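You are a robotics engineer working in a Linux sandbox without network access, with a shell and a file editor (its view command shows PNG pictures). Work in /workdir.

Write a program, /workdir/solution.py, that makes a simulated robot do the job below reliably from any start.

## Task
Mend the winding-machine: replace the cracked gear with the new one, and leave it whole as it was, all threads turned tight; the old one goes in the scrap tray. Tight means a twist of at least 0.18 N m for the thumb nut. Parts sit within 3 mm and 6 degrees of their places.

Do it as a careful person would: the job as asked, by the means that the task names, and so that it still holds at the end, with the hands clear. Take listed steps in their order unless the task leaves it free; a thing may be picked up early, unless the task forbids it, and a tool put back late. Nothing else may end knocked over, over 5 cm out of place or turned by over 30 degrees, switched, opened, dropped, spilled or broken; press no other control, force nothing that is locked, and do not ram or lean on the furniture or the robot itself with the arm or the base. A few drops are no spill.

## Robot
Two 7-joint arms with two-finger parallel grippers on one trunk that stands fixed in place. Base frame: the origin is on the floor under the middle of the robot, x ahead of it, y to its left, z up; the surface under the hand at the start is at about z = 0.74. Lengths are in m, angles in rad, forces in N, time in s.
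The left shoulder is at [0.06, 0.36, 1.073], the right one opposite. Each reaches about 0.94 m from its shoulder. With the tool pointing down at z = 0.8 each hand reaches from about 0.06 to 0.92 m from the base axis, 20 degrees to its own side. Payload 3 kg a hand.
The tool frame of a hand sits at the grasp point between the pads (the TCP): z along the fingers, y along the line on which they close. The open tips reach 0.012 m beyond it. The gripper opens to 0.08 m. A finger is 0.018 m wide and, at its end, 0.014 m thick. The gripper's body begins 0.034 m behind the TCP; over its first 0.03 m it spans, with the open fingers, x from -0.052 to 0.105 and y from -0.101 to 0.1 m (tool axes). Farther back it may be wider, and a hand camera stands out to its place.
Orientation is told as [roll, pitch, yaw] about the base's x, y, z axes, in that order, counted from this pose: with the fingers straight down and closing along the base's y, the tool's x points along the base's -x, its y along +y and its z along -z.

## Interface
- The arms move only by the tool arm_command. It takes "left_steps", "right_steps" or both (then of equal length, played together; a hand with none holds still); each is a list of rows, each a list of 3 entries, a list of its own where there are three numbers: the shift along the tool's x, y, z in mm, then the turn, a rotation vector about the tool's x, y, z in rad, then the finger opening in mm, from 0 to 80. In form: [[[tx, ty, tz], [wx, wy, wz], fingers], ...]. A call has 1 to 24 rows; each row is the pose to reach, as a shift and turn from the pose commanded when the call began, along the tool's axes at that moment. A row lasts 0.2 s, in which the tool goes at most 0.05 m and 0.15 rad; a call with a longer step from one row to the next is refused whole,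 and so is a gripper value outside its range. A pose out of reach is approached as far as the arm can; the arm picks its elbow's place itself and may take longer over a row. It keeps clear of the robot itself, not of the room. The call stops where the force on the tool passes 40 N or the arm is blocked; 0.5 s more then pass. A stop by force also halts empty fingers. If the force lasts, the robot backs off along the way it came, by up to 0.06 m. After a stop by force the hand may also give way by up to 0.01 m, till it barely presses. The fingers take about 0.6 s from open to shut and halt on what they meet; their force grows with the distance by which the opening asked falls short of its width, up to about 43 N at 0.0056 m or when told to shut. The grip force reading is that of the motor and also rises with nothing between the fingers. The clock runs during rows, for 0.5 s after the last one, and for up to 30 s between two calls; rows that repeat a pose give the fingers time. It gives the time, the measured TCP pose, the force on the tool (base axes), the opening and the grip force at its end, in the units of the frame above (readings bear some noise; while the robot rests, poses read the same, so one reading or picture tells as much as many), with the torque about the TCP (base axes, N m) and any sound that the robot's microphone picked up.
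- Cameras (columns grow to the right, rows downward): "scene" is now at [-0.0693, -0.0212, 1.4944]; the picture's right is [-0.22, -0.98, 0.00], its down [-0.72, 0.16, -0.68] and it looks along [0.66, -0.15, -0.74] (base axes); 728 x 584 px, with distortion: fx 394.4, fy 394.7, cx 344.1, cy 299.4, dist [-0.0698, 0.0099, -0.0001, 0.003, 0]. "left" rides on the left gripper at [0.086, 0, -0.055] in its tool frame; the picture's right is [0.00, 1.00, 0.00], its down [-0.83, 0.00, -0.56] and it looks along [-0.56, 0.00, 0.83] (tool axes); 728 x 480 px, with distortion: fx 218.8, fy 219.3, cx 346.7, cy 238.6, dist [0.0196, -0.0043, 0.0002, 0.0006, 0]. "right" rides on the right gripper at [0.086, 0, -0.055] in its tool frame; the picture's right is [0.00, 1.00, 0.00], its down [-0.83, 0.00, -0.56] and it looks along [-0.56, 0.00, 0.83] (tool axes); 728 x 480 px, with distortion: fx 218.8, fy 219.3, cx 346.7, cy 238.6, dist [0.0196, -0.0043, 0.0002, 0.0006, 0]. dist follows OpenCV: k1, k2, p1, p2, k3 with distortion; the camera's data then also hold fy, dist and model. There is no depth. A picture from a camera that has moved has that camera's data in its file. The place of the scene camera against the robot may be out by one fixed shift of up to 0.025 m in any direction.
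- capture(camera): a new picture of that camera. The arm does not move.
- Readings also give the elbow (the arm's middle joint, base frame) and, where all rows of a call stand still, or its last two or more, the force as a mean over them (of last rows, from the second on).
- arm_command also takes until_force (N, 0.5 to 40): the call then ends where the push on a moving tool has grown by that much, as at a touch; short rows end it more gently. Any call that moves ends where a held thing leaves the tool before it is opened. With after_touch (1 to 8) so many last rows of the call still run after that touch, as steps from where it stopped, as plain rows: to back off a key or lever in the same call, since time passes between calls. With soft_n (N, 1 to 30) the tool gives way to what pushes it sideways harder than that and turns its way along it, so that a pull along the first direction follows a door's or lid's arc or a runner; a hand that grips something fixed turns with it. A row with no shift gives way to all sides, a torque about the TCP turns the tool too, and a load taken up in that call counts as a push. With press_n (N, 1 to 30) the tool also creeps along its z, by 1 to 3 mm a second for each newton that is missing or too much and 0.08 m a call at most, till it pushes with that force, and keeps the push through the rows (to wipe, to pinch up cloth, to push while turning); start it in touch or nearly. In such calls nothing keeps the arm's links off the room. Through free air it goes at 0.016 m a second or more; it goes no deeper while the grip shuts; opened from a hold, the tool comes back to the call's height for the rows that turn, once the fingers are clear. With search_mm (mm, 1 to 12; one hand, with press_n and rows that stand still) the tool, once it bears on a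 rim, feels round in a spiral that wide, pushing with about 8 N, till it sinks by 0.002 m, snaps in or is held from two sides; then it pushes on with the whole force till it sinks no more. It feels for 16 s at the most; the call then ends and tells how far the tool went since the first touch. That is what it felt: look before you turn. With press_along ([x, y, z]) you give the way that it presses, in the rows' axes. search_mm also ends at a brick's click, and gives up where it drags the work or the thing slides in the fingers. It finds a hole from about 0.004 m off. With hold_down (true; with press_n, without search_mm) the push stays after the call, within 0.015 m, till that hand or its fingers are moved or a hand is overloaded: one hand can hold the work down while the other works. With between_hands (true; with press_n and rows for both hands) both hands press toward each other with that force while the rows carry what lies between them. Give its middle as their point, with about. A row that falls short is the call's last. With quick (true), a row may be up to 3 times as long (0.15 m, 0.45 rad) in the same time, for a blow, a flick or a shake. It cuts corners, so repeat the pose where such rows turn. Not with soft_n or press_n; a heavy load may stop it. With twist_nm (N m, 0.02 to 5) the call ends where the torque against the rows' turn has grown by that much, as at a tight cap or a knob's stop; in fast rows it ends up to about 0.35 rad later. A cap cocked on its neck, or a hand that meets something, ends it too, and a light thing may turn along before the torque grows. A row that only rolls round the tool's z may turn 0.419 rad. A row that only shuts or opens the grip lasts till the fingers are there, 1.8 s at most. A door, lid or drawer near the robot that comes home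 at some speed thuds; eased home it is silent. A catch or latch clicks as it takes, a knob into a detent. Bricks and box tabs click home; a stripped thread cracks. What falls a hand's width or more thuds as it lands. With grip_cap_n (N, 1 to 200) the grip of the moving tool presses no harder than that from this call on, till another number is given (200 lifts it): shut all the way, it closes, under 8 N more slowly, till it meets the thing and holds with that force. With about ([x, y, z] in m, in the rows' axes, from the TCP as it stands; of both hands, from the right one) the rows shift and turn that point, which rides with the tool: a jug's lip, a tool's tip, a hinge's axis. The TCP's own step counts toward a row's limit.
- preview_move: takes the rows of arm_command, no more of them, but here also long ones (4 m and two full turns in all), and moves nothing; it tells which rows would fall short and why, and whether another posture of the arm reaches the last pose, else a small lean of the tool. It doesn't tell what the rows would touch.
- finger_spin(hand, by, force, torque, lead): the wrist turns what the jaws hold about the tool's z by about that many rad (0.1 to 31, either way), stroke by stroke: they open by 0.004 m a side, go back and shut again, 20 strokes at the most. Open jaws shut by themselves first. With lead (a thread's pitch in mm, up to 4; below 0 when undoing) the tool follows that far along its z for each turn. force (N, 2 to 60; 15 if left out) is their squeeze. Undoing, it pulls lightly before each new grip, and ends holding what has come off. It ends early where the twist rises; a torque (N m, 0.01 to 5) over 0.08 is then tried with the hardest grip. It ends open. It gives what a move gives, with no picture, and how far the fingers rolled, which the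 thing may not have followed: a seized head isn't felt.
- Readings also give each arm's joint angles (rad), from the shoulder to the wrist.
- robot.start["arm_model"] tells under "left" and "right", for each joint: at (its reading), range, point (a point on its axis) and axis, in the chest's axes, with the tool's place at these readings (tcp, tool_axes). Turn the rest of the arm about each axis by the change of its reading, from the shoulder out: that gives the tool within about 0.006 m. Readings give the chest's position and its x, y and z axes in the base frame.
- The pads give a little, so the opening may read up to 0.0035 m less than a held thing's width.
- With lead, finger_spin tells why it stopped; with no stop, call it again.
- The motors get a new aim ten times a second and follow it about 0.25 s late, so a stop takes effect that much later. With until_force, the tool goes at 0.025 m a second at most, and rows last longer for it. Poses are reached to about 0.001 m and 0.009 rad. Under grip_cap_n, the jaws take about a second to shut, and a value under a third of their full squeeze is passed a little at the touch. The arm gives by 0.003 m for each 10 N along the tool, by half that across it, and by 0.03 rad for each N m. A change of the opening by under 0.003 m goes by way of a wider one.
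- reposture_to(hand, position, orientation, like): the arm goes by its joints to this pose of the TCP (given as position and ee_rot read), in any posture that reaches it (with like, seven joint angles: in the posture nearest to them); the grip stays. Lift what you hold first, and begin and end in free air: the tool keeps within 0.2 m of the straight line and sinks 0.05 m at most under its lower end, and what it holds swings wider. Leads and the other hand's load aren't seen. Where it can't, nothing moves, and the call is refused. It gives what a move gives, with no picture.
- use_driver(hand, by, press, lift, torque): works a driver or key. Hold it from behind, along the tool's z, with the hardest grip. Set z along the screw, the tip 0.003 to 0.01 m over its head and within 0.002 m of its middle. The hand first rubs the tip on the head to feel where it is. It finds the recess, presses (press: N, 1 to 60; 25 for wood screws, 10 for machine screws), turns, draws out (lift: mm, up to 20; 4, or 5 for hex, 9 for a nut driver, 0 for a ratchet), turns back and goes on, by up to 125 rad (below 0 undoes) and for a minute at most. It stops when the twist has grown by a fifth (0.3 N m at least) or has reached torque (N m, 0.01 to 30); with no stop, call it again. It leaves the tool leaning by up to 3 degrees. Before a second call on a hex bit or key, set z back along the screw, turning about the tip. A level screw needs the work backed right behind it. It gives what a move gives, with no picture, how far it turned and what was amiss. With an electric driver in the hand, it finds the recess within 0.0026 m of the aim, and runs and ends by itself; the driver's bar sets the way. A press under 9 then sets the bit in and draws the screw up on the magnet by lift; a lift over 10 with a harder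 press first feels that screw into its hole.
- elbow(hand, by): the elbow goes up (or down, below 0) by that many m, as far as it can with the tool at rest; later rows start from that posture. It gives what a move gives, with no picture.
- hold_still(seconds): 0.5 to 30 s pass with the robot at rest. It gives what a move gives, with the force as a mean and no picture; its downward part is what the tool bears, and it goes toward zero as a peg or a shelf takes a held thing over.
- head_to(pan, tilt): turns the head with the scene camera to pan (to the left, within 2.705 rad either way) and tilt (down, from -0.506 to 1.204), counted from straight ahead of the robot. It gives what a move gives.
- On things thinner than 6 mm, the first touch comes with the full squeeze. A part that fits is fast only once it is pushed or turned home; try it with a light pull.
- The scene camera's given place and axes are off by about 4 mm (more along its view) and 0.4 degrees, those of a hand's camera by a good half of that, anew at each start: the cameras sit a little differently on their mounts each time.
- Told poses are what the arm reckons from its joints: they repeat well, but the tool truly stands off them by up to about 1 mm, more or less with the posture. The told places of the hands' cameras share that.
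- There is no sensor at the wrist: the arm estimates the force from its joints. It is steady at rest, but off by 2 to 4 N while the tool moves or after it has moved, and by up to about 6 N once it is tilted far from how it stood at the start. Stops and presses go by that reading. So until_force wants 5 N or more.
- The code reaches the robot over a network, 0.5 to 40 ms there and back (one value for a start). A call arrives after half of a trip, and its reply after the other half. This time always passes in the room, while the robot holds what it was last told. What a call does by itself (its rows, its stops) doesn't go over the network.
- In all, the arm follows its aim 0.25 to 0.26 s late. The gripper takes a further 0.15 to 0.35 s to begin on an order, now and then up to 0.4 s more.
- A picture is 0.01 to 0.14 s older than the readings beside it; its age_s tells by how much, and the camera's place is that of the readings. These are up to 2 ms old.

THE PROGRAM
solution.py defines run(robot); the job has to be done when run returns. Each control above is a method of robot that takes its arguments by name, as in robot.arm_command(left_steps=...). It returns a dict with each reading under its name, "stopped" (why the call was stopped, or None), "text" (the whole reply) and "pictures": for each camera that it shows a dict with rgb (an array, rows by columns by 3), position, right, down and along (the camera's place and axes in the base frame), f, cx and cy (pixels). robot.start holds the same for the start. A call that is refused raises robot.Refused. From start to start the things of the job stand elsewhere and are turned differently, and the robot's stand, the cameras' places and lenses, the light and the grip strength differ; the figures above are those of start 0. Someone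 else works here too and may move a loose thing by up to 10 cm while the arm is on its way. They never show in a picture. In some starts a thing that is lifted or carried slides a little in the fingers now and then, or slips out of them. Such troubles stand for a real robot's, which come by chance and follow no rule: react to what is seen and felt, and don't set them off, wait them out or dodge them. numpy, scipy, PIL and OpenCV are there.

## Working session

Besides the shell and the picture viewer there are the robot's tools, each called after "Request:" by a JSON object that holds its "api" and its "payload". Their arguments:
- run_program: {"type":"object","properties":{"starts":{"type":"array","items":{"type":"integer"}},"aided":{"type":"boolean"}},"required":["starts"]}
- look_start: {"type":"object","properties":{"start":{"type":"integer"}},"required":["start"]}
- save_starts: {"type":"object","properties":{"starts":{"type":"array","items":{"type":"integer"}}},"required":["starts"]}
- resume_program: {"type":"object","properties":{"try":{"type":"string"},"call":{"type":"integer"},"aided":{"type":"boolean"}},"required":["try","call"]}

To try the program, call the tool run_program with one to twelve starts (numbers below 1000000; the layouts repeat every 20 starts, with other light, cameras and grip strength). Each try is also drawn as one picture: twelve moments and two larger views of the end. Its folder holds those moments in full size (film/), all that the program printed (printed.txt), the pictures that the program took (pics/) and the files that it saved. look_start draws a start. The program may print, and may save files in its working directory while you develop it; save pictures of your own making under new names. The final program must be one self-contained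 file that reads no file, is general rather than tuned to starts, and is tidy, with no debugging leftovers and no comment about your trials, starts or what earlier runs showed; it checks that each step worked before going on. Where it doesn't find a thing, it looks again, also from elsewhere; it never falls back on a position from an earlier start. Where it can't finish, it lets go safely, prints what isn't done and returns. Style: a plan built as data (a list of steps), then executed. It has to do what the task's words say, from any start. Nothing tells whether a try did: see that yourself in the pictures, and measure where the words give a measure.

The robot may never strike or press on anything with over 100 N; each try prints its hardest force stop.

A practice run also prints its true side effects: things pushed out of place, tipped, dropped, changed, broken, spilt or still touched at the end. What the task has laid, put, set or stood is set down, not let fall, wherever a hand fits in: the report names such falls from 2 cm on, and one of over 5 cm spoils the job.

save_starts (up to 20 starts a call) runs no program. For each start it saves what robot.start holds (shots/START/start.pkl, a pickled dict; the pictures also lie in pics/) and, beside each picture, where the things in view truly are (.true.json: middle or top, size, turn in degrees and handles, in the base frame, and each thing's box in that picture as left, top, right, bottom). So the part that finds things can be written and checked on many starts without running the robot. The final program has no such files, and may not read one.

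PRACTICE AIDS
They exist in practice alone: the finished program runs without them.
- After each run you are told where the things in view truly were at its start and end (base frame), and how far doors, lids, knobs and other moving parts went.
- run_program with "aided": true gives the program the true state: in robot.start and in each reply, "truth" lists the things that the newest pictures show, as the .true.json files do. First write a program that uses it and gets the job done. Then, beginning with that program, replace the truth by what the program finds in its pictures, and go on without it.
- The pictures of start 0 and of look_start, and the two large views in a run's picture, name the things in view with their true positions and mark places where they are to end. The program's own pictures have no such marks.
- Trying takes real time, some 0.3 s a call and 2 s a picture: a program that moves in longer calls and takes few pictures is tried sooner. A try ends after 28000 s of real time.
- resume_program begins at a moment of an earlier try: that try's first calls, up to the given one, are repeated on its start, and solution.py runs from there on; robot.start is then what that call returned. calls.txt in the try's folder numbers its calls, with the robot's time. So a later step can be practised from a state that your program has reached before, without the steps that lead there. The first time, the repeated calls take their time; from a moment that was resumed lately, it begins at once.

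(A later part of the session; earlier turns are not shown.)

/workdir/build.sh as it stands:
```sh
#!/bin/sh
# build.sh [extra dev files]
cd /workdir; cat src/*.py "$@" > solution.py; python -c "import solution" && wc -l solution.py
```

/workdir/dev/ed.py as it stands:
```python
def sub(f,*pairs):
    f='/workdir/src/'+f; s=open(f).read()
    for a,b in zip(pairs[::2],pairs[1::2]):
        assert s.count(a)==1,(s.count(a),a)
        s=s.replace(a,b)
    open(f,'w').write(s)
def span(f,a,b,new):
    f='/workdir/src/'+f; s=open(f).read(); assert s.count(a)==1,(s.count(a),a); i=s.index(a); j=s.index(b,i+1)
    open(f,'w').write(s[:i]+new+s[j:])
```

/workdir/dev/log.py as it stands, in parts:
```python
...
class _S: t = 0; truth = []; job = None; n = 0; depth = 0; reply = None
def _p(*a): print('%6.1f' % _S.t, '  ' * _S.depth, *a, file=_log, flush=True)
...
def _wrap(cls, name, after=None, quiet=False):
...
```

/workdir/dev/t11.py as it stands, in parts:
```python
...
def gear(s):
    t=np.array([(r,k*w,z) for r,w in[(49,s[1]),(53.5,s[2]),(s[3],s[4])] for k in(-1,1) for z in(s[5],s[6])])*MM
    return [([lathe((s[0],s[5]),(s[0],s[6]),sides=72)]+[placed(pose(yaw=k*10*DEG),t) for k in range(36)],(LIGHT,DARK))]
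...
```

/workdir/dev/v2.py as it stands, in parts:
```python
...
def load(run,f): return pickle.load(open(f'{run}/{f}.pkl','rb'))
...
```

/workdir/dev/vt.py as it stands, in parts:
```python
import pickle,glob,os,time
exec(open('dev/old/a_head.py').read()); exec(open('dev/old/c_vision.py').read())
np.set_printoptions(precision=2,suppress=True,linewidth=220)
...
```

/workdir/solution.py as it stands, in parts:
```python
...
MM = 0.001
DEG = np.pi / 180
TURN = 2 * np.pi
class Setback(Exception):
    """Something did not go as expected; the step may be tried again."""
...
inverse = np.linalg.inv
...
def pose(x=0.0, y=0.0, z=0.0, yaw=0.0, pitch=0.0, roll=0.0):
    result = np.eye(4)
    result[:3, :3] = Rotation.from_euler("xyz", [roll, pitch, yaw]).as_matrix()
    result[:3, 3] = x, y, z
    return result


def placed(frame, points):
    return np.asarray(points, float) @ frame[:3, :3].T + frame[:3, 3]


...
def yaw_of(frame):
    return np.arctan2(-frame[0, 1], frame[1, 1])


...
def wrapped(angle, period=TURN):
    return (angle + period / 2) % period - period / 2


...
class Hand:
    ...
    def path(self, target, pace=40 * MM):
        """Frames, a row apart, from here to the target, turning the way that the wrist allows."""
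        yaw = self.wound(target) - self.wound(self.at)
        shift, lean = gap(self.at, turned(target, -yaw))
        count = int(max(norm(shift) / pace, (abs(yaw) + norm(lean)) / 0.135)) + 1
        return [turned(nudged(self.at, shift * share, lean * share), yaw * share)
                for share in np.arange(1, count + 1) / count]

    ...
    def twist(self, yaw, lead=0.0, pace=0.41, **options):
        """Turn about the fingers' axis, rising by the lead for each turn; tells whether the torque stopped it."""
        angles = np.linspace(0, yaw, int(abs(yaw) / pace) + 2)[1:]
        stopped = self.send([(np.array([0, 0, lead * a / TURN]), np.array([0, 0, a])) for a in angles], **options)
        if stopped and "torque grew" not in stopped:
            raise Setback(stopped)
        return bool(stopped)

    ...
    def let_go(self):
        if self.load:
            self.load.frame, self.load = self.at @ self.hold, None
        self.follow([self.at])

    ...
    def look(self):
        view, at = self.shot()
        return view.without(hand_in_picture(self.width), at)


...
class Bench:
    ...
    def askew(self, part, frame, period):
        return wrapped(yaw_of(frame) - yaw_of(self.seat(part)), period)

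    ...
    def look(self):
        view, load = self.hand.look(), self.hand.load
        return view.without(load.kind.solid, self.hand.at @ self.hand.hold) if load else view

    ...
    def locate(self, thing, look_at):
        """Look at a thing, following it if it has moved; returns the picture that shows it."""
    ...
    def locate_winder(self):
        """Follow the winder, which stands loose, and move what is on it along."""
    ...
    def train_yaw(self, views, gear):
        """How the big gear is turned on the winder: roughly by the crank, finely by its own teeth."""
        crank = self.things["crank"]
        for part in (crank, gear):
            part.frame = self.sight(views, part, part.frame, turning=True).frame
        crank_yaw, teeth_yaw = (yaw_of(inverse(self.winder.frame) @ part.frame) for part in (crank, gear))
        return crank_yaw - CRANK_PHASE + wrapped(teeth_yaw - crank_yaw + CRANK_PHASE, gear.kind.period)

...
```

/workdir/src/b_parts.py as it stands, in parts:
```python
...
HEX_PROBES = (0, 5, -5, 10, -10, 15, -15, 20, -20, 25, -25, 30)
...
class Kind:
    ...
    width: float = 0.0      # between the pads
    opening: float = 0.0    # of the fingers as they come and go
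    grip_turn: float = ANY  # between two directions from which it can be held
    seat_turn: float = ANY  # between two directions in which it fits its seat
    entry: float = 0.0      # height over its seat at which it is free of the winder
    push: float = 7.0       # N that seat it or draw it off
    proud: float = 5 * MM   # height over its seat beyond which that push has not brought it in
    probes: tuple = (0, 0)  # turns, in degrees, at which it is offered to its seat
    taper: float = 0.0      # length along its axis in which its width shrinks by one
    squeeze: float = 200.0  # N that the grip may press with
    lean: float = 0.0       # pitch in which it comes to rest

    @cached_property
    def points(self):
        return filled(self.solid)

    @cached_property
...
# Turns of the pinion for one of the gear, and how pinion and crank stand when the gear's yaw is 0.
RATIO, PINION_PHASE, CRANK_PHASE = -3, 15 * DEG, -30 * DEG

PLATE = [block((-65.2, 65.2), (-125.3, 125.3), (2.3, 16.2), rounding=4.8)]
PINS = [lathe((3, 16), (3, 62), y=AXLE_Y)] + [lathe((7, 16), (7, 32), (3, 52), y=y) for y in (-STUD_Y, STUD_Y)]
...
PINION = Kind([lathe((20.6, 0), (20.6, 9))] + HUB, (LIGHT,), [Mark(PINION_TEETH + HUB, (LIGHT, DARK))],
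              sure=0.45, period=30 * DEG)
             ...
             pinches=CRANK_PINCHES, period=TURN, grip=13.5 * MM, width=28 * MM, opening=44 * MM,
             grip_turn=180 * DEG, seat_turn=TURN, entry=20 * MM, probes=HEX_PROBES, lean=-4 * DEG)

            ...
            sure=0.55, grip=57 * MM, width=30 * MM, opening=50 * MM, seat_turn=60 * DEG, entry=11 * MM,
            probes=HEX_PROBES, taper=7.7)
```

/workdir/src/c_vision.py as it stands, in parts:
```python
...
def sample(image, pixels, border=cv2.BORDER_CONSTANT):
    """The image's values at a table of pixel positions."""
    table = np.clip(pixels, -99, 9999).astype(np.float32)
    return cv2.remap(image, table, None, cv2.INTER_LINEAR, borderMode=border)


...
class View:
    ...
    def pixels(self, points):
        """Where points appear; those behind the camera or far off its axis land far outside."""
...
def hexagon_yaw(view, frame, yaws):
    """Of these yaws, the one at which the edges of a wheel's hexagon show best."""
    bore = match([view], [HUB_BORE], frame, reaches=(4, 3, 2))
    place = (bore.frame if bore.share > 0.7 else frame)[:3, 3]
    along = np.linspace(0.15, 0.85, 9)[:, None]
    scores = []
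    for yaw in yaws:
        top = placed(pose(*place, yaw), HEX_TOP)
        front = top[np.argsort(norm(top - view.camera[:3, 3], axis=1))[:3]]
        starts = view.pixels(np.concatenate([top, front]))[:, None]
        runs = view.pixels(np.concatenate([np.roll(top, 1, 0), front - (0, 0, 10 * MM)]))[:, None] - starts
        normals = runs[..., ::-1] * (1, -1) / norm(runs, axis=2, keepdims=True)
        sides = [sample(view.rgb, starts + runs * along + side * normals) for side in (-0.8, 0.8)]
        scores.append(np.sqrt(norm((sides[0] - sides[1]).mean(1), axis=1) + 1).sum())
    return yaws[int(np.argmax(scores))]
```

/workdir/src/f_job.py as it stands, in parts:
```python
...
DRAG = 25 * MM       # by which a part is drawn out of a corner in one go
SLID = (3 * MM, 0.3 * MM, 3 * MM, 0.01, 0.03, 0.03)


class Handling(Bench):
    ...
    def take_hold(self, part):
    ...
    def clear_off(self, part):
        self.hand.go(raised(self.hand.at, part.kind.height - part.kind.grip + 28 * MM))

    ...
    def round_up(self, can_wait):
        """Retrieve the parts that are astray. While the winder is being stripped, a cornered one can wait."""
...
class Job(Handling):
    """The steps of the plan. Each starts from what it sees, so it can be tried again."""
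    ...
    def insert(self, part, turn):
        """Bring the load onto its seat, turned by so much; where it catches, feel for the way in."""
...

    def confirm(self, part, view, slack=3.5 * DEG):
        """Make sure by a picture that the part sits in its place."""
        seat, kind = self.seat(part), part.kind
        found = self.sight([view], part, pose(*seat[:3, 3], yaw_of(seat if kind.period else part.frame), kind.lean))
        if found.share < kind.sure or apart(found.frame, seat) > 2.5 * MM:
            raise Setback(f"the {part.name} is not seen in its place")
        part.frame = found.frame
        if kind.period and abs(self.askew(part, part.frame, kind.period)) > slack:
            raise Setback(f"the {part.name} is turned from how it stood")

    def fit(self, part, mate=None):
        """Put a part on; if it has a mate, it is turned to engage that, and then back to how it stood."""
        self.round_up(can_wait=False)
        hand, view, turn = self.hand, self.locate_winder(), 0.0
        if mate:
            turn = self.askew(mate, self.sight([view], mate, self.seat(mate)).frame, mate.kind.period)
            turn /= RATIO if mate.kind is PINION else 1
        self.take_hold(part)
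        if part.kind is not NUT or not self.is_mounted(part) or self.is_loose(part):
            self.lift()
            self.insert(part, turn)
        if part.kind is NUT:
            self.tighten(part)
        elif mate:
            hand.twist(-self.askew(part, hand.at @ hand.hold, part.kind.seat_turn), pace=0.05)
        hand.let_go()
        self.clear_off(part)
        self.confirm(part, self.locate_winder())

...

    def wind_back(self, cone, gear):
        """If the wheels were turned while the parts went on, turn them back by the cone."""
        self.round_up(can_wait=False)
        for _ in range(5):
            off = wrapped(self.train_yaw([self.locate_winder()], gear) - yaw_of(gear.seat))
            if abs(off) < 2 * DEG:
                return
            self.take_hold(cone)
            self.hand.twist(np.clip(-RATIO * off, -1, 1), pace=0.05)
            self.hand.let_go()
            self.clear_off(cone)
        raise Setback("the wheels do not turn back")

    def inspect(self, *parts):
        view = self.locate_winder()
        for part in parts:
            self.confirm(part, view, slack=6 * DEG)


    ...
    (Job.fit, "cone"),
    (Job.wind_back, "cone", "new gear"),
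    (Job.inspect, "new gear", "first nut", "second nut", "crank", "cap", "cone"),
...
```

```bash
cd /workdir && cp solution.py dev/old/solution_022.py && python - <<'EOF'
import sys; sys.path.insert(0,'dev')
from ed import *
span('f_job.py','    def wind_back(self, cone, gear):','    def inspect(', '''    def wind_back(self, cone, pinion, gear):
        """If the wheels were turned while the parts went on, turn them back by the cone."""
        self.round_up(can_wait=False)
        for _ in range(5):
            gear_off = wrapped(self.train_yaw([self.locate_winder()], gear) - yaw_of(gear.seat))
            view, seat = self.locate(cone, self.from_close_by), self.seat(pinion)
            geared = pose(*cone.frame[:2, 3], seat[2, 3], yaw_of(seat) + RATIO * gear_off)
            pinion_off = RATIO * gear_off + pinion_turn(view, geared)
            if abs(gear_off) < 2 * DEG and abs(pinion_off) < 3 * DEG:
                return
            beyond = np.sign(RATIO * gear_off) * BACKLASH * (abs(gear_off) > 1.5 * DEG)
            self.take_hold(cone)
            for yaw in (-np.clip(pinion_off, -1, 1) - beyond, beyond):
                self.hand.twist(yaw, pace=0.05)
            self.hand.let_go()
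            self.clear_off(cone)
        raise Setback("the wheels do not turn back")

''')
sub('f_job.py','(Job.wind_back, "cone", "new gear")','(Job.wind_back, "cone", "pinion", "new gear")')
sub('b_parts.py','RATIO, PINION_PHASE, CRANK_PHASE = -3, 15 * DEG, -30 * DEG\n','RATIO, PINION_PHASE, CRANK_PHASE = -3, 15 * DEG, -30 * DEG\nBACKLASH = 8 * DEG  # that the pinion turns either way before it takes the gear along\n')
sub('c_vision.py','''    return yaws[int(np.argmax(scores))]
''','''    return yaws[int(np.argmax(scores))]


def pinion_turn(view, frame):
    """How far the pinion is turned from this frame, by the brightness along the teeth that show under the bridge."""
    eye, period = placed(inverse(frame), view.camera[:3, 3]), PINION.period
    angles = np.arctan2(eye[1], eye[0]) + np.linspace(-period, period, 48, endpoint=False)
    tips = np.array([[(19.3 * np.cos(a), 19.3 * np.sin(a), z) for a in angles] for z in (2, 4, 6)]) * MM
    brightness = sample(view.rgb[..., 1], view.pixels(placed(frame, tips))).mean(0)
    return np.angle(brightness @ np.exp(1j * angles * TURN / period)) * period / TURN
''')
EOF
cat > dev/x5.py <<'EOF'


def _tr(): return {t['name'][:6]: t['yaw'] for t in _S.truth if t['name'] in ('pinion', 'winding cone', 'cracked gear', 'crank', 'gear bridge') and 'yaw' in t}
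def upset(self, cone):
    a = _A.pop(0); self.take_hold(cone); self.hand.twist(a * DEG, pace=0.05); self.hand.let_go(); self.clear_off(cone); self.look(); _p('X upset', a, _tr())
def report(self): _p('X result', _tr())
_pt = pinion_turn
def pinion_turn(v, f):
    r = _pt(v, f); j = _S.job; _p('X measured gear*3 %.1f pinion %.1f' % (j.askew(j.things['pinion'], f, TURN) / DEG, (j.askew(j.things['pinion'], f, TURN) + r) / DEG), _tr()); return r
_A = [5, -8, 13, -20, 40, -75]
PLAN = PLAN[:1] + [(upset, 'cone'), (Job.wind_back, 'cone', 'pinion', 'cracked gear'), (report,)] * 6
EOF
./build.sh dev/log.py dev/x5.py
```

```text
1760 solution.py
```

Request:
{"api": "run_program", "payload": {"starts": [177,184], "aided": true}}

```text
start 177: the program crashed; ended at 225 s after 238 calls; force stops 0; side effects: none; picture: runs/023_start177/film.png
truly, at the start (base frame, m): pinion middle [0.685, -0.193, 0.786], turned -75.0 degrees; gear middle [0.701, -0.456, 0.768], turned -3.0 degrees; gear bridge middle [0.685, -0.15, 0.787], turned -90.0 degrees; crank middle [0.671, -0.112, 0.813], turned 150.0 degrees; winding cone middle [0.685, -0.193, 0.834], turned -75.0 degrees; axle cap middle [0.685, -0.12, 0.811], turned -90.0 degrees; thumb nut middle [0.685, -0.05, 0.799], turned -90.0 degrees; thumb nut middle [0.685, -0.25, 0.799], turned -90.0 degrees; cracked gear middle [0.688, -0.12, 0.786], turned -90.0 degrees; scrap tray top [0.71, 0.185, 0.755], turned -90.0 degrees; scrap tray middle [0.71, 0.185, 0.761], turned -90.0 degrees; project board middle [0.645, -0.15, 0.745], turned -90.0 degrees; winder base middle [0.685, -0.15, 0.782], turned -90.0 degrees
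truly, at the end (base frame, m): pinion middle [0.685, -0.193, 0.786], turned -75.0 degrees; gear middle [0.701, -0.456, 0.768], turned -3.0 degrees; gear bridge middle [0.685, -0.15, 0.787], turned -90.0 degrees; crank middle [0.671, -0.112, 0.813], turned 151.0 degrees; winding cone middle [0.563, -0.319, 0.792], turned -76.0 degrees; axle cap middle [0.685, -0.12, 0.811], turned -90.0 degrees; thumb nut middle [0.685, -0.05, 0.799], turned -90.0 degrees; thumb nut middle [0.685, -0.25, 0.799], turned -90.0 degrees; cracked gear middle [0.688, -0.12, 0.786], turned -90.0 degrees; scrap tray top [0.71, 0.185, 0.755], turned -90.0 degrees; project board middle [0.645, -0.15, 0.745], turned -90.0 degrees; winder base middle [0.685, -0.15, 0.782], turned -90.0 degrees
upset cone: the rows must be a list of 1 to 24 entries
Traceback (most recent call last):
  File "solution.py", line 1747, in run
    try: _run(_Robot(robot))
         ~~~~^^^^^^^^^^^^^^^
  File "solution.py", line 1657, in run
    if not attempt(job, step):
           ~~~~~~~^^^^^^^^^^^
  File "solution.py", line 1643, in attempt
    action(job, *map(job.things.get, names))
    ~~~~~~^^^^^^^^^^^^^^^^^^^^^^^^^^^^^^^^^^
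  File "solution.py", line 1754, in upset
    a = _A.pop(0); self.take_hold(cone); self.hand.twist(a * DEG, pace=0.05); self.hand.let_go(); self.clear_off(cone); self.look(); _p('X upset', a, _tr())
IndexError: pop from empty list

start 184: the program crashed; ended at 258 s after 293 calls; force stops 0; side effects: none; picture: runs/023_start184/film.png
truly, at the start (base frame, m): pinion middle [0.485, -0.193, 0.786], turned -75.0 degrees; gear middle [0.441, -0.372, 0.768], turned -19.0 degrees; gear bridge middle [0.485, -0.15, 0.787], turned -90.0 degrees; crank middle [0.471, -0.112, 0.813], turned 150.0 degrees; winding cone middle [0.485, -0.193, 0.834], turned -75.0 degrees; axle cap middle [0.485, -0.12, 0.811], turned -90.0 degrees; thumb nut middle [0.485, -0.05, 0.799], turned -90.0 degrees; thumb nut middle [0.485, -0.25, 0.799], turned -90.0 degrees; cracked gear middle [0.488, -0.12, 0.786], turned -90.0 degrees; scrap tray top [0.51, 0.185, 0.755], turned -90.0 degrees; winder base middle [0.485, -0.15, 0.782], turned -90.0 degrees; project board middle [0.445, -0.15, 0.745], turned -90.0 degrees; scrap tray middle [0.51, 0.185, 0.761], turned -90.0 degrees; winder leaflet middle [0.779, -0.142, 0.873], turned -86.0 degrees
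truly, at the end (base frame, m): pinion middle [0.485, -0.192, 0.786], turned -77.0 degrees; gear middle [0.441, -0.372, 0.768], turned -19.0 degrees; gear bridge middle [0.485, -0.15, 0.787], turned -90.0 degrees; crank middle [0.471, -0.112, 0.813], turned 150.0 degrees; winding cone middle [0.365, -0.319, 0.792], turned -74.0 degrees; axle cap middle [0.485, -0.12, 0.811], turned -90.0 degrees; thumb nut middle [0.485, -0.05, 0.799], turned -90.0 degrees; thumb nut middle [0.485, -0.25, 0.799], turned -90.0 degrees; cracked gear middle [0.488, -0.12, 0.786], turned -91.0 degrees; scrap tray top [0.51, 0.185, 0.755], turned -90.0 degrees; project board middle [0.445, -0.15, 0.745], turned -90.0 degrees; winder base middle [0.485, -0.15, 0.782], turned -90.0 degrees; winder leaflet middle [0.779, -0.142, 0.873], turned -86.0 degrees
upset cone: the rows must be a list of 1 to 24 entries
Traceback (most recent call last):
  File "solution.py", line 1747, in run
    try: _run(_Robot(robot))
         ~~~~^^^^^^^^^^^^^^^
  File "solution.py", line 1657, in run
    if not attempt(job, step):
           ~~~~~~~^^^^^^^^^^^
  File "solution.py", line 1643, in attempt
    action(job, *map(job.things.get, names))
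    ~~~~~~^^^^^^^^^^^^^^^^^^^^^^^^^^^^^^^^^^
  File "solution.py", line 1754, in upset
    a = _A.pop(0); self.take_hold(cone); self.hand.twist(a * DEG, pace=0.05); self.hand.let_go(); self.clear_off(cone); self.look(); _p('X upset', a, _tr())
IndexError: pop from empty list
```

```bash
cd /workdir && for d in runs/023_*; do echo $d; grep ' X \|SETBACK\|Trace' $d/log.txt | sed "s/  */ /g; s/[{}':,]//g; s/\.0 / /g" | cut -c1-130; done
```

```text
runs/023_start177
 52.5 X upset 5 pinion -74 gear b -90 crank 150 windin -70 cracke -90.0
 55.1 X measured gear*3 -0 pinion 0.5 pinion -74 gear b -90 crank 150 windin -70 cracke -90.0
 55.1 X result pinion -74 gear b -90 crank 150 windin -70 cracke -90.0
 66.1 X upset -8 pinion -76 gear b -90 crank 150 windin -78 cracke -90.0
 68.6 X measured gear*3 -0.1 pinion -0.5 pinion -76 gear b -90 crank 150 windin -78 cracke -90.0
 68.6 X result pinion -76 gear b -90 crank 150 windin -78 cracke -90.0
 78.6 X upset 13 pinion -71 gear b -90 crank 150 windin -65 cracke -90.0
 81.3 X measured gear*3 0.2 pinion 2.9 pinion -71 gear b -90 crank 150 windin -65 cracke -90.0
 81.3 X result pinion -71 gear b -90 crank 150 windin -65 cracke -90.0
 93.1 X upset -20 pinion -79 gear b -90 crank 150 windin -85 cracke -90.0
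 95.5 X measured gear*3 -1.1 pinion -3.8 pinion -79 gear b -90 crank 150 windin -85 cracke -90.0
 111.6 X measured gear*3 -0.9 pinion -5 pinion -79 gear b -90 crank 150 windin -81 cracke -90.0
 126 X measured gear*3 -1 pinion -4.1 pinion -79 gear b -90 crank 150 windin -76 cracke -90.0
 140.4 X measured gear*3 -0.9 pinion -1.1 pinion -76 gear b -90 crank 150 windin -72 cracke -90.0
 140.4 X result pinion -76 gear b -90 crank 150 windin -72 cracke -90.0
 153.7 X upset 40 pinion -39 gear b -90 crank 141 windin -33 cracke -100.0
 157.1 X measured gear*3 29.4 pinion 36.4 pinion -39 gear b -90 crank 141 windin -33 cracke -100.0
 175.4 X measured gear*3 6.6 pinion 5.2 pinion -69 gear b -90 crank 149 windin -69 cracke -92.0
 191 X measured gear*3 -0.9 pinion -4 pinion -77 gear b -90 crank 151 windin -75 cracke -90.0
 205 X measured gear*3 -0.9 pinion -0.9 pinion -75 gear b -90 crank 151 windin -71 cracke -90.0
 205 X result pinion -75 gear b -90 crank 151 windin -71 cracke -90.0
 224.6 Traceback (most recent call last)
runs/023_start184
 49.1 X upset 5 pinion -74 gear b -90 crank 150 windin -70 cracke -90.0
 51.7 X measured gear*3 0.6 pinion 0.9 pinion -74 gear b -90 crank 150 windin -70 cracke -90.0
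 51.7 X result pinion -74 gear b -90 crank 150 windin -70 cracke -90.0
 62.4 X upset -8 pinion -75 gear b -90 crank 150 windin -78 cracke -90.0
 64.8 X measured gear*3 0.6 pinion 0.9 pinion -75 gear b -90 crank 150 windin -78 cracke -90.0
 64.8 X result pinion -75 gear b -90 crank 150 windin -78 cracke -90.0
 74.5 X upset 13 pinion -70 gear b -90 crank 150 windin -65 cracke -90.0
 77 X measured gear*3 0.6 pinion 5.7 pinion -70 gear b -90 crank 150 windin -65 cracke -90.0
 90.5 X measured gear*3 0.6 pinion 5.5 pinion -70 gear b -90 crank 150 windin -71 cracke -90.0
 103.3 X measured gear*3 0.5 pinion 3.5 pinion -73 gear b -90 crank 150 windin -76 cracke -90.0
 117.5 X measured gear*3 0.7 pinion 2.7 pinion -75 gear b -90 crank 150 windin -79 cracke -90.0
 117.5 X result pinion -75 gear b -90 crank 150 windin -79 cracke -90.0
 128.8 X upset -20 pinion -94 gear b -90 crank 154 windin -100 cracke -85.0
 132.2 X measured gear*3 -13.5 pinion -12 pinion -94 gear b -90 crank 154 windin -100 cracke -85.0
 148.3 X measured gear*3 -13.8 pinion -7.5 pinion -85 gear b -90 crank 154 windin -88 cracke -85.0
 162.1 X measured gear*3 -7.4 pinion -1.5 pinion -79 gear b -90 crank 153 windin -80 cracke -87.0
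 176.4 X measured gear*3 -5 pinion 3.2 pinion -76 gear b -90 crank 152 windin -78 cracke -88.0
 191 X measured gear*3 -5 pinion 1.5 pinion -76 gear b -90 crank 152 windin -81 cracke -88.0
 191 X result pinion -76 gear b -90 crank 152 windin -81 cracke -88.0
 202.2 X upset 40 pinion -47 gear b -90 crank 144 windin -41 cracke -97.0
 205.6 X measured gear*3 22.4 pinion 24.5 pinion -47 gear b -90 crank 144 windin -41 cracke -97.0
 221.2 X measured gear*3 11.3 pinion 10.4 pinion -67 gear b -90 crank 147 windin -66 cracke -94.0
 236.3 X measured gear*3 2.4 pinion -0.4 pinion -77 gear b -90 crank 150 windin -76 cracke -91.0
 236.3 X result pinion -77 gear b -90 crank 150 windin -76 cracke -91.0
 257.9 Traceback (most recent call last)
```

```bash
cd /workdir && cp dev/old/src_021/*.py src/ && python - <<'EOF'
import sys; sys.path.insert(0,'dev')
from ed import *
span('f_job.py','    def wind_back(self, cone, gear):','    def inspect(', '''    def wind_back(self, cone, gear):
        """Turn the wheels by the cone to how they stood, rocking it so that each ends in the middle of its play."""
        self.round_up(can_wait=False)
        for rocked in range(6):
            off = wrapped(self.train_yaw([self.locate_winder()], gear) - yaw_of(gear.seat))
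            is_home = abs(off) < 1 * DEG
            if rocked and is_home:
                return
            self.take_hold(cone)
            for yaw in np.diff([0 if is_home else np.clip(RATIO * off, -1, 1), *ROCKING]):
                self.hand.twist(yaw, pace=0.06)
            self.hand.let_go()
            self.clear_off(cone)
        raise Setback("the wheels do not turn back")

''')
sub('f_job.py','SLID = (3','ROCKING = (-BACKLASH - HEX_PLAY, BACKLASH + HEX_PLAY, -HEX_PLAY, 0)\nSLID = (3')
sub('f_job.py','SLID = (3 * MM, 0.3 * MM, 3 * MM, 0.01, 0.03, 0.03)\n','SLID = (3 * MM, 0.3 * MM, 3 * MM, 0.01, 0.03, 0.03)  # how far a load may have moved in the fingers\n')
sub('b_parts.py','RATIO, PINION_PHASE, CRANK_PHASE = -3, 15 * DEG, -30 * DEG\n','RATIO, PINION_PHASE, CRANK_PHASE = -3, 15 * DEG, -30 * DEG\n# Free turn, either way, of the pinion in the gear\'s teeth and of the cone on the pinion.\nBACKLASH, HEX_PLAY = 6 * DEG, 6 * DEG\n')
EOF
cat > dev/x5.py <<'EOF'


def _tr(): return {t['name'][:6]: t['yaw'] for t in _S.truth if t['name'] in ('pinion', 'winding cone', 'cracked gear', 'crank') and 'yaw' in t}
def upset(self, cone):
    a = _A.pop(0); self.take_hold(cone); self.hand.twist(a * DEG, pace=0.1); self.hand.let_go(); self.clear_off(cone); self.look(); _p('X upset', a, _tr())
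_wrap(Job, 'train_yaw', lambda s, r, v, g: _p('X off %.1f' % (wrapped(r - yaw_of(g.seat)) / DEG), _tr()), True)
_A = [0, 5, -8, 13, -20, 40, 90]
PLAN = PLAN[:1] + [(upset, 'cone'), (Job.wind_back, 'cone', 'cracked gear')] * 7
EOF
./build.sh dev/log.py dev/x5.py
```

```text
1747 solution.py
```

Request:
{"api": "run_program", "payload": {"starts": [177,184], "aided": true}}

```text
start 177: the program ran to its end; ended at 365 s after 343 calls; force stops 0; side effects: none; picture: runs/024_start177/film.png
truly, at the start (base frame, m): pinion middle [0.685, -0.193, 0.786], turned -75.0 degrees; gear middle [0.701, -0.456, 0.768], turned -3.0 degrees; gear bridge middle [0.685, -0.15, 0.787], turned -90.0 degrees; crank middle [0.671, -0.112, 0.813], turned 150.0 degrees; winding cone middle [0.685, -0.193, 0.834], turned -75.0 degrees; axle cap middle [0.685, -0.12, 0.811], turned -90.0 degrees; thumb nut middle [0.685, -0.05, 0.799], turned -90.0 degrees; thumb nut middle [0.685, -0.25, 0.799], turned -90.0 degrees; cracked gear middle [0.688, -0.12, 0.786], turned -90.0 degrees; scrap tray top [0.71, 0.185, 0.755], turned -90.0 degrees; scrap tray middle [0.71, 0.185, 0.761], turned -90.0 degrees; project board middle [0.645, -0.15, 0.745], turned -90.0 degrees; winder base middle [0.685, -0.15, 0.782], turned -90.0 degrees
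truly, at the end (base frame, m): pinion middle [0.685, -0.192, 0.786], turned -75.0 degrees; gear middle [0.701, -0.456, 0.768], turned -3.0 degrees; gear bridge middle [0.685, -0.15, 0.787], turned -90.0 degrees; crank middle [0.671, -0.112, 0.813], turned 151.0 degrees; winding cone middle [0.685, -0.192, 0.834], turned -75.0 degrees; axle cap middle [0.685, -0.12, 0.811], turned -90.0 degrees; thumb nut middle [0.685, -0.05, 0.799], turned -90.0 degrees; thumb nut middle [0.685, -0.25, 0.799], turned -90.0 degrees; cracked gear middle [0.688, -0.12, 0.786], turned -90.0 degrees; scrap tray top [0.71, 0.185, 0.755], turned -90.0 degrees; winder base middle [0.685, -0.15, 0.782], turned -90.0 degrees; project board middle [0.645, -0.15, 0.745], turned -90.0 degrees; winder leaflet middle [0.953, -0.046, 0.873], turned -97.0 degrees; scrap tray middle [0.71, 0.185, 0.761], turned -90.0 degrees
The winder is mended.

start 184: the program ran to its end; ended at 360 s after 341 calls; force stops 0; side effects: none; picture: runs/024_start184/film.png
truly, at the start (base frame, m): pinion middle [0.485, -0.193, 0.786], turned -75.0 degrees; gear middle [0.441, -0.372, 0.768], turned -19.0 degrees; gear bridge middle [0.485, -0.15, 0.787], turned -90.0 degrees; crank middle [0.471, -0.112, 0.813], turned 150.0 degrees; winding cone middle [0.485, -0.193, 0.834], turned -75.0 degrees; axle cap middle [0.485, -0.12, 0.811], turned -90.0 degrees; thumb nut middle [0.485, -0.05, 0.799], turned -90.0 degrees; thumb nut middle [0.485, -0.25, 0.799], turned -90.0 degrees; cracked gear middle [0.488, -0.12, 0.786], turned -90.0 degrees; scrap tray top [0.51, 0.185, 0.755], turned -90.0 degrees; winder base middle [0.485, -0.15, 0.782], turned -90.0 degrees; project board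 middle [0.445, -0.15, 0.745], turned -90.0 degrees; scrap tray middle [0.51, 0.185, 0.761], turned -90.0 degrees; winder leaflet middle [0.779, -0.142, 0.873], turned -86.0 degrees
truly, at the end (base frame, m): pinion middle [0.485, -0.193, 0.786], turned -78.0 degrees; gear middle [0.441, -0.372, 0.768], turned -19.0 degrees; gear bridge middle [0.485, -0.15, 0.787], turned -90.0 degrees; crank middle [0.471, -0.112, 0.813], turned 150.0 degrees; winding cone middle [0.485, -0.193, 0.834], turned -77.0 degrees; axle cap middle [0.485, -0.12, 0.811], turned -90.0 degrees; thumb nut middle [0.485, -0.05, 0.799], turned -90.0 degrees; thumb nut middle [0.485, -0.25, 0.799], turned -90.0 degrees; cracked gear middle [0.488, -0.12, 0.786], turned -90.0 degrees; scrap tray top [0.51, 0.185, 0.755], turned -90.0 degrees; winder base middle [0.485, -0.15, 0.782], turned -90.0 degrees; project board middle [0.445, -0.15, 0.745], turned -90.0 degrees; winder leaflet middle [0.779, -0.142, 0.873], turned -86.0 degrees; scrap tray middle [0.51, 0.185, 0.761], turned -90.0 degrees
The winder is mended.
```

```bash
cd /workdir && for d in runs/024_*; do echo $d; grep ' X \|SETBACK\|Trace' $d/log.txt | sed "s/  */ /g; s/[{}':,]//g; s/\.0 / /g" | cut -c1-130; done
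```

```text
runs/024_start177
 20.3 X off 0.1 pinion -75 crank 150 windin -75 cracke -90.0
 51.4 X upset 0 pinion -75 crank 150 windin -75 cracke -90.0
 52.5 X off -0.1 pinion -75 crank 150 windin -75 cracke -90.0
 68.3 X off -0.4 pinion -77 crank 150 windin -75 cracke -90.0
 79.7 X upset 5 pinion -75 crank 150 windin -70 cracke -90.0
 80.7 X off -0.5 pinion -75 crank 150 windin -70 cracke -90.0
 98.7 X off -2.3 pinion -70 crank 148 windin -70 cracke -92.0
 115 X off 0.4 pinion -78 crank 150 windin -78 cracke -90.0
 127.2 X upset -8 pinion -82 crank 150 windin -86 cracke -90.0
 128.2 X off 0.4 pinion -82 crank 150 windin -86 cracke -90.0
 146.4 X off 2.9 pinion -88 crank 153 windin -86 cracke -87.0
 163.3 X off 0.1 pinion -78 crank 150 windin -78 cracke -90.0
 174 X upset 13 pinion -71 crank 150 windin -65 cracke -90.0
 175.1 X off 0.2 pinion -71 crank 150 windin -65 cracke -90.0
 191.1 X off -3.2 pinion -65 crank 148 windin -66 cracke -93.0
 209.7 X off -0.1 pinion -75 crank 151 windin -75 cracke -90.0
 219.3 X upset -20 pinion -90 crank 154 windin -95 cracke -86.0
 220.5 X off 3.5 pinion -90 crank 154 windin -95 cracke -86.0
 238 X off 2.6 pinion -84 crank 153 windin -85 cracke -87.0
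 255 X off 0.5 pinion -77 crank 151 windin -77 cracke -89.0
 266.7 X upset 40 pinion -44 crank 143 windin -37 cracke -99.0
 268.6 X off -9.1 pinion -44 crank 143 windin -37 cracke -99.0
 289.4 X off -4.1 pinion -65 crank 148 windin -65 cracke -94.0
 306.8 X off 0.1 pinion -78 crank 152 windin -77 cracke -90.0
 320.6 X upset 90 pinion 9 crank 127 windin 13 cracke -116.0
 323.7 X off -25.9 pinion 9 crank 127 windin 13 cracke -116.0
 345.1 X off -10.1 pinion -45 crank 142 windin -45 cracke -100.0
 364.9 X off -0.5 pinion -75 crank 151 windin -75 cracke -90.0
runs/024_start184
 20.9 X off 0 pinion -75 crank 150 windin -75 cracke -90.0
 52.3 X upset 0 pinion -75 crank 150 windin -75 cracke -90.0
 53.3 X off -0 pinion -75 crank 150 windin -75 cracke -90.0
 70.3 X off -0.7 pinion -75 crank 149 windin -75 cracke -91.0
 80.5 X upset 5 pinion -74 crank 149 windin -71 cracke -91.0
 81.5 X off -0.7 pinion -74 crank 149 windin -71 cracke -91.0
 97.5 X off -2.1 pinion -71 crank 148 windin -71 cracke -92.0
 113.9 X off 0.2 pinion -77 crank 150 windin -77 cracke -90.0
 124.3 X upset -8 pinion -79 crank 150 windin -85 cracke -90.0
 125.3 X off 0.3 pinion -79 crank 150 windin -85 cracke -90.0
 142.1 X off 2.5 pinion -85 crank 152 windin -85 cracke -88.0
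 159.1 X off 0.7 pinion -78 crank 151 windin -77 cracke -89.0
 169.7 X upset 13 pinion -70 crank 151 windin -64 cracke -90.0
 170.7 X off 0.3 pinion -70 crank 151 windin -64 cracke -90.0
 185.9 X off -3.6 pinion -66 crank 147 windin -65 cracke -94.0
 202.3 X off 0.3 pinion -76 crank 151 windin -76 cracke -90.0
 213.1 X upset -20 pinion -90 crank 154 windin -96 cracke -86.0
 214.3 X off 3.7 pinion -90 crank 154 windin -96 cracke -86.0
 230.8 X off 2.4 pinion -84 crank 153 windin -85 cracke -87.0
 247.3 X off 0.4 pinion -77 crank 151 windin -77 cracke -90.0
 260.9 X upset 40 pinion -43 crank 143 windin -37 cracke -99.0
 262.7 X off -9 pinion -43 crank 143 windin -37 cracke -99.0
 283.3 X off -3.8 pinion -65 crank 148 windin -64 cracke -94.0
 301 X off 0 pinion -77 crank 152 windin -76 cracke -90.0
 314.2 X upset 90 pinion 8 crank 128 windin 14 cracke -116.0
 317.1 X off -25.6 pinion 8 crank 128 windin 14 cracke -116.0
 340 X off -11 pinion -44 crank 141 windin -44 cracke -101.0
 359.9 X off -0.2 pinion -78 crank 150 windin -77 cracke -90.0
```

```bash
cd /workdir && python - <<'EOF'
import sys; sys.path.insert(0,'dev')
from ed import *
sub('f_job.py','ROCKING = (-BACKLASH - HEX_PLAY, BACKLASH + HEX_PLAY, -HEX_PLAY, 0)\n','',
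'''            for yaw in np.diff([0 if is_home else np.clip(RATIO * off, -1, 1), *ROCKING]):
                self.hand.twist(yaw, pace=0.06)
''','''            self.turn_back(0 if is_home else np.clip(RATIO * off, -1, 1))
''','''"""Turn the wheels by the cone to how they stood, rocking it so that each ends in the middle of its play."""''',
'''"""Settle the wheels by the cone, and turn them until they stand as they did."""''',
'''            hand.twist(-self.askew(part, hand.at @ hand.hold, part.kind.seat_turn), pace=0.05)
''','''            self.turn_back(self.askew(part, hand.at @ hand.hold, part.kind.seat_turn))
''','''    def confirm(self, part, view''','''    def turn_back(self, off):
        """Turn the seated load back by so much, rocking it so that what it drives ends in the middle of its play."""
        for yaw in np.diff([off / DEG, *self.hand.load.kind.swings, 0]):
            self.hand.twist(yaw * DEG, pace=0.06)

    def confirm(self, part, view''')
sub('b_parts.py',"# Free turn, either way, of the pinion in the gear's teeth and of the cone on the pinion.\nBACKLASH, HEX_PLAY = 6 * DEG, 6 * DEG\n",'',
'''    taper: float = 0.0 ''','''    swings: tuple = ()      # and those that take up the play in what it drives
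    taper: float = 0.0 ''',
'''entry=20 * MM, probes=HEX_PROBES, lean=-4 * DEG)''','''entry=20 * MM, probes=HEX_PROBES, swings=(-5.5, 5.5), lean=-4 * DEG)''',
'''probes=HEX_PROBES, taper=7.7)''','''probes=HEX_PROBES, swings=(-12, 12, -6), taper=7.7)''')
EOF
cat > dev/x6.py <<'EOF'


def _tr(): return {t['name'][:6]: t['yaw'] for t in _S.truth if t['name'] in ('pinion', 'winding cone', 'cracked gear', 'crank') and 'yaw' in t}
def upset(self, cone):
    a = _A.pop(0); self.take_hold(cone); self.hand.twist(a * DEG, pace=0.1); self.hand.let_go(); self.clear_off(cone); self.look(); _p('X upset', a, _tr())
def report(self): _p('X result', _tr())
_A = [0, 10, -16, 21, -30]
PLAN = PLAN[:3] + [(upset, 'crank'), (Job.take_off, 'crank'), (Job.fit, 'crank', 'cracked gear'), (report,)] * 5 + PLAN[13:15] + [(report,), (Job.wind_back, 'cone', 'cracked gear'), (report,)]
EOF
./build.sh && awk 'length>120' solution.py; ./build.sh dev/log.py dev/x6.py
```

```text
1653 solution.py
1749 solution.py
```

Request:
{"api": "run_program", "payload": {"starts": [180,186], "aided": true}}

```text
start 180: the program ran to its end; ended at 808 s after 669 calls; force stops 0; side effects: none; picture: runs/025_start180/film.png
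truly, at the start (base frame, m): pinion middle [0.585, -0.193, 0.786], turned -75.0 degrees; gear middle [0.586, -0.483, 0.768], turned 34.0 degrees; gear bridge middle [0.585, -0.15, 0.787], turned -90.0 degrees; crank middle [0.571, -0.112, 0.813], turned 150.0 degrees; winding cone middle [0.585, -0.193, 0.834], turned -75.0 degrees; axle cap middle [0.585, -0.12, 0.811], turned -90.0 degrees; thumb nut middle [0.585, -0.05, 0.799], turned -90.0 degrees; thumb nut middle [0.585, -0.25, 0.799], turned -90.0 degrees; cracked gear middle [0.588, -0.12, 0.786], turned -90.0 degrees; scrap tray top [0.61, 0.185, 0.755], turned -90.0 degrees; winder base middle [0.585, -0.15, 0.782], turned -90.0 degrees; project board middle [0.545, -0.15, 0.745], turned -90.0 degrees; scrap tray middle [0.61, 0.185, 0.761], turned -90.0 degrees; winder leaflet middle [0.842, -0.149, 0.873], turned -87.0 degrees
truly, at the end (base frame, m): pinion middle [0.585, -0.193, 0.786], turned -78.0 degrees; gear middle [0.586, -0.483, 0.768], turned 34.0 degrees; gear bridge middle [0.585, -0.15, 0.787], turned -90.0 degrees; crank middle [0.571, -0.112, 0.813], turned 151.0 degrees; winding cone middle [0.585, -0.193, 0.834], turned -78.0 degrees; axle cap middle [0.585, -0.12, 0.811], turned -90.0 degrees; thumb nut middle [0.585, -0.05, 0.799], turned -90.0 degrees; thumb nut middle [0.585, -0.25, 0.799], turned -90.0 degrees; cracked gear middle [0.588, -0.12, 0.786], turned -89.0 degrees; scrap tray top [0.61, 0.185, 0.755], turned -90.0 degrees; winder base middle [0.585, -0.15, 0.782], turned -90.0 degrees; project board middle [0.545, -0.15, 0.745], turned -90.0 degrees; winder leaflet middle [0.842, -0.149, 0.873], turned -87.0 degrees; scrap tray middle [0.61, 0.185, 0.761], turned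 -90.0 degrees
fit crank: the crank is not in the fingers
take off crank: the crank is not in the fingers
take off crank: the crank is not in the fingers
fit cone: the cone has slid in the fingers
The winder is mended.

start 186: the program ran to its end; ended at 1606 s after 917 calls; force stops 0; side effects: none; picture: runs/025_start186/film.png
truly, at the start (base frame, m): pinion middle [0.635, -0.093, 0.786], turned -75.0 degrees; gear middle [0.692, -0.332, 0.768], turned 139.0 degrees; gear bridge middle [0.635, -0.05, 0.787], turned -90.0 degrees; crank middle [0.621, -0.012, 0.813], turned 150.0 degrees; winding cone middle [0.635, -0.093, 0.834], turned -75.0 degrees; axle cap middle [0.635, -0.02, 0.811], turned -90.0 degrees; thumb nut middle [0.635, 0.05, 0.799], turned -90.0 degrees; thumb nut middle [0.635, -0.15, 0.799], turned -90.0 degrees; cracked gear middle [0.638, -0.02, 0.786], turned -90.0 degrees; scrap tray top [0.66, 0.285, 0.755], turned -90.0 degrees; scrap tray middle [0.66, 0.285, 0.761], turned -90.0 degrees; winder base middle [0.635, -0.05, 0.782], turned -90.0 degrees; project board middle [0.595, -0.05, 0.745], turned -90.0 degrees; winder leaflet middle [0.886, 0.005, 0.873], turned -90.0 degrees
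truly, at the end (base frame, m): pinion middle [0.635, -0.093, 0.786], turned -2.0 degrees; gear middle [0.692, -0.332, 0.768], turned 139.0 degrees; gear bridge middle [0.635, -0.05, 0.787], turned -90.0 degrees; crank middle [0.612, -0.018, 0.812], turned 179.0 degrees; winding cone middle [0.516, -0.219, 0.792], turned -75.0 degrees; axle cap middle [0.464, -0.018, 0.757], turned -90.0 degrees; thumb nut middle [0.635, 0.05, 0.799], turned -90.0 degrees; thumb nut middle [0.635, -0.15, 0.799], turned -90.0 degrees; cracked gear middle [0.638, -0.021, 0.786], turned -114.0 degrees; scrap tray top [0.66, 0.285, 0.755], turned -90.0 degrees
fit crank: the crank has slid in the fingers
fit crank: the crank has slid in the fingers
fit crank: the crank leaves no room for the hand
fit crank: the crank is nowhere to be seen
fit crank: the crank is nowhere to be seen
fit crank: the crank is nowhere to be seen
fit crank: the crank is nowhere to be seen
fit crank: the crank is nowhere to be seen
Not done: fit crank, report, fit cap, fit cone, report, wind back cone, report
```

```bash
cd /workdir && for d in runs/025_*; do echo $d; grep ' X \|SETBACK\|Trace\|INSERTED c[ro]' $d/log.txt | sed "s/  */ /g; s/[{}':,]//g; s/\.0 / /g" | cut -c1-130; done
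```

```text
runs/025_start180
 93.7 X upset 0 pinion -75 crank 150 windin -75 cracke -90.0
 133.4 SETBACK the crank is not in the fingers
 199.4 INSERTED crank turn None rel (0.4 -0.2 -0.1 y0 t0.4) ERR [ 0. -0.6 -1. ] yaw -0.1 tilt 1
 206.1 X result pinion -79 crank 150 windin -75 cracke -90.0
 217.8 X upset 10 pinion -94 crank 159 windin -75 cracke -82.0
 266 INSERTED crank turn None rel (0.4 -0.3 0 y-1.1 t0.4) ERR [-0.4 -0.6 -1.1] yaw -2.1 tilt 0
 272.5 X result pinion -89 crank 153 windin -75 cracke -87.0
 284.6 X upset -16 pinion -44 crank 138 windin -75 cracke -102.0
 334.6 INSERTED crank turn None rel (0.5 -0.7 0.2 y-1.6 t0.7) ERR [ 0.2 -0.3 -1.1] yaw -0.6 tilt 0
 341.1 X result pinion -68 crank 150 windin -75 cracke -90.0
 352.3 X upset 21 pinion -128 crank 170 windin -75 cracke -71.0
 369.3 SETBACK the crank is not in the fingers
 432.1 SETBACK the crank is not in the fingers
 539.2 INSERTED crank turn None rel (-1.5 -0.9 0.3 y9.5 t0.3) ERR [-0.3 -1.1 2.2] yaw -2.2 tilt 4
 546.5 X result pinion -86 crank 152 windin -75 cracke -87.0
 558.4 X upset -30 pinion -5 crank 124 windin -75 cracke -115.0
 693.7 INSERTED crank turn None rel (-2.8 -0.5 0.6 y-10.7 t0.6) ERR [-1.8 0.9 1.4] yaw 2.3 tilt 3
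 700.2 X result pinion -72 crank 148 windin -75 cracke -92.0
 738.9 SETBACK the cone has slid in the fingers
 771.9 INSERTED cone turn None rel (-0.1 -0.6 -0.3 y-0.1 t0.2) ERR [ 0.1 -1.1 -0.5] yaw -13.1 tilt 0
 775 X result pinion -72 crank 147 windin -77 cracke -92.0
 808.4 X result pinion -78 crank 151 windin -78 cracke -89.0
runs/025_start186
 98.1 X upset 0 pinion -75 crank 150 windin -75 cracke -90.0
 144.5 INSERTED crank turn None rel (0.3 0.1 -0.3 y0.1 t0.1) ERR [-0.5 0.2 -1.2] yaw -1.1 tilt 1
 150.9 X result pinion -75 crank 151 windin -75 cracke -89.0
 160.6 X upset 10 pinion -100 crank 160 windin -75 cracke -80.0
 212 INSERTED crank turn None rel (2.7 -0.2 -0.2 y0.9 t0.1) ERR [-0.2 -0.5 -1.6] yaw 1.7 tilt 0
 218.5 X result pinion -76 crank 150 windin -75 cracke -89.0
 229.1 X upset -16 pinion -38 crank 135 windin -75 cracke -104.0
 276.1 INSERTED crank turn None rel (0.4 -0.5 -0.4 y-4.7 t0.2) ERR [-0.5 0.7 -1.5] yaw 0.4 tilt 0
 282.4 X result pinion -67 crank 149 windin -75 cracke -91.0
 294.3 X upset 21 pinion -130 crank 170 windin -75 cracke -70.0
 385.3 INSERTED crank turn None rel (-0.4 -0.7 -0.3 y11.2 t0.1) ERR [-1.5 0.5 -1.8] yaw -0.9 tilt 0
 392.7 X result pinion -83 crank 153 windin -75 cracke -87.0
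 405.4 X upset -30 pinion -4 crank 123 windin -75 cracke -116.0
 475.4 SETBACK the crank has slid in the fingers
 552.7 SETBACK the crank has slid in the fingers
 554.7 SETBACK there is no room for the crank
 627 SETBACK the crank leaves no room for the hand
 812.8 SETBACK the crank is nowhere to be seen
1005.4 SETBACK the crank is nowhere to be seen
1200.6 SETBACK the crank is nowhere to be seen
1400 SETBACK the crank is nowhere to be seen
1591.5 SETBACK the crank is nowhere to be seen
1606 X result pinion -2 crank 179 windin -75 cracke -114.0
```

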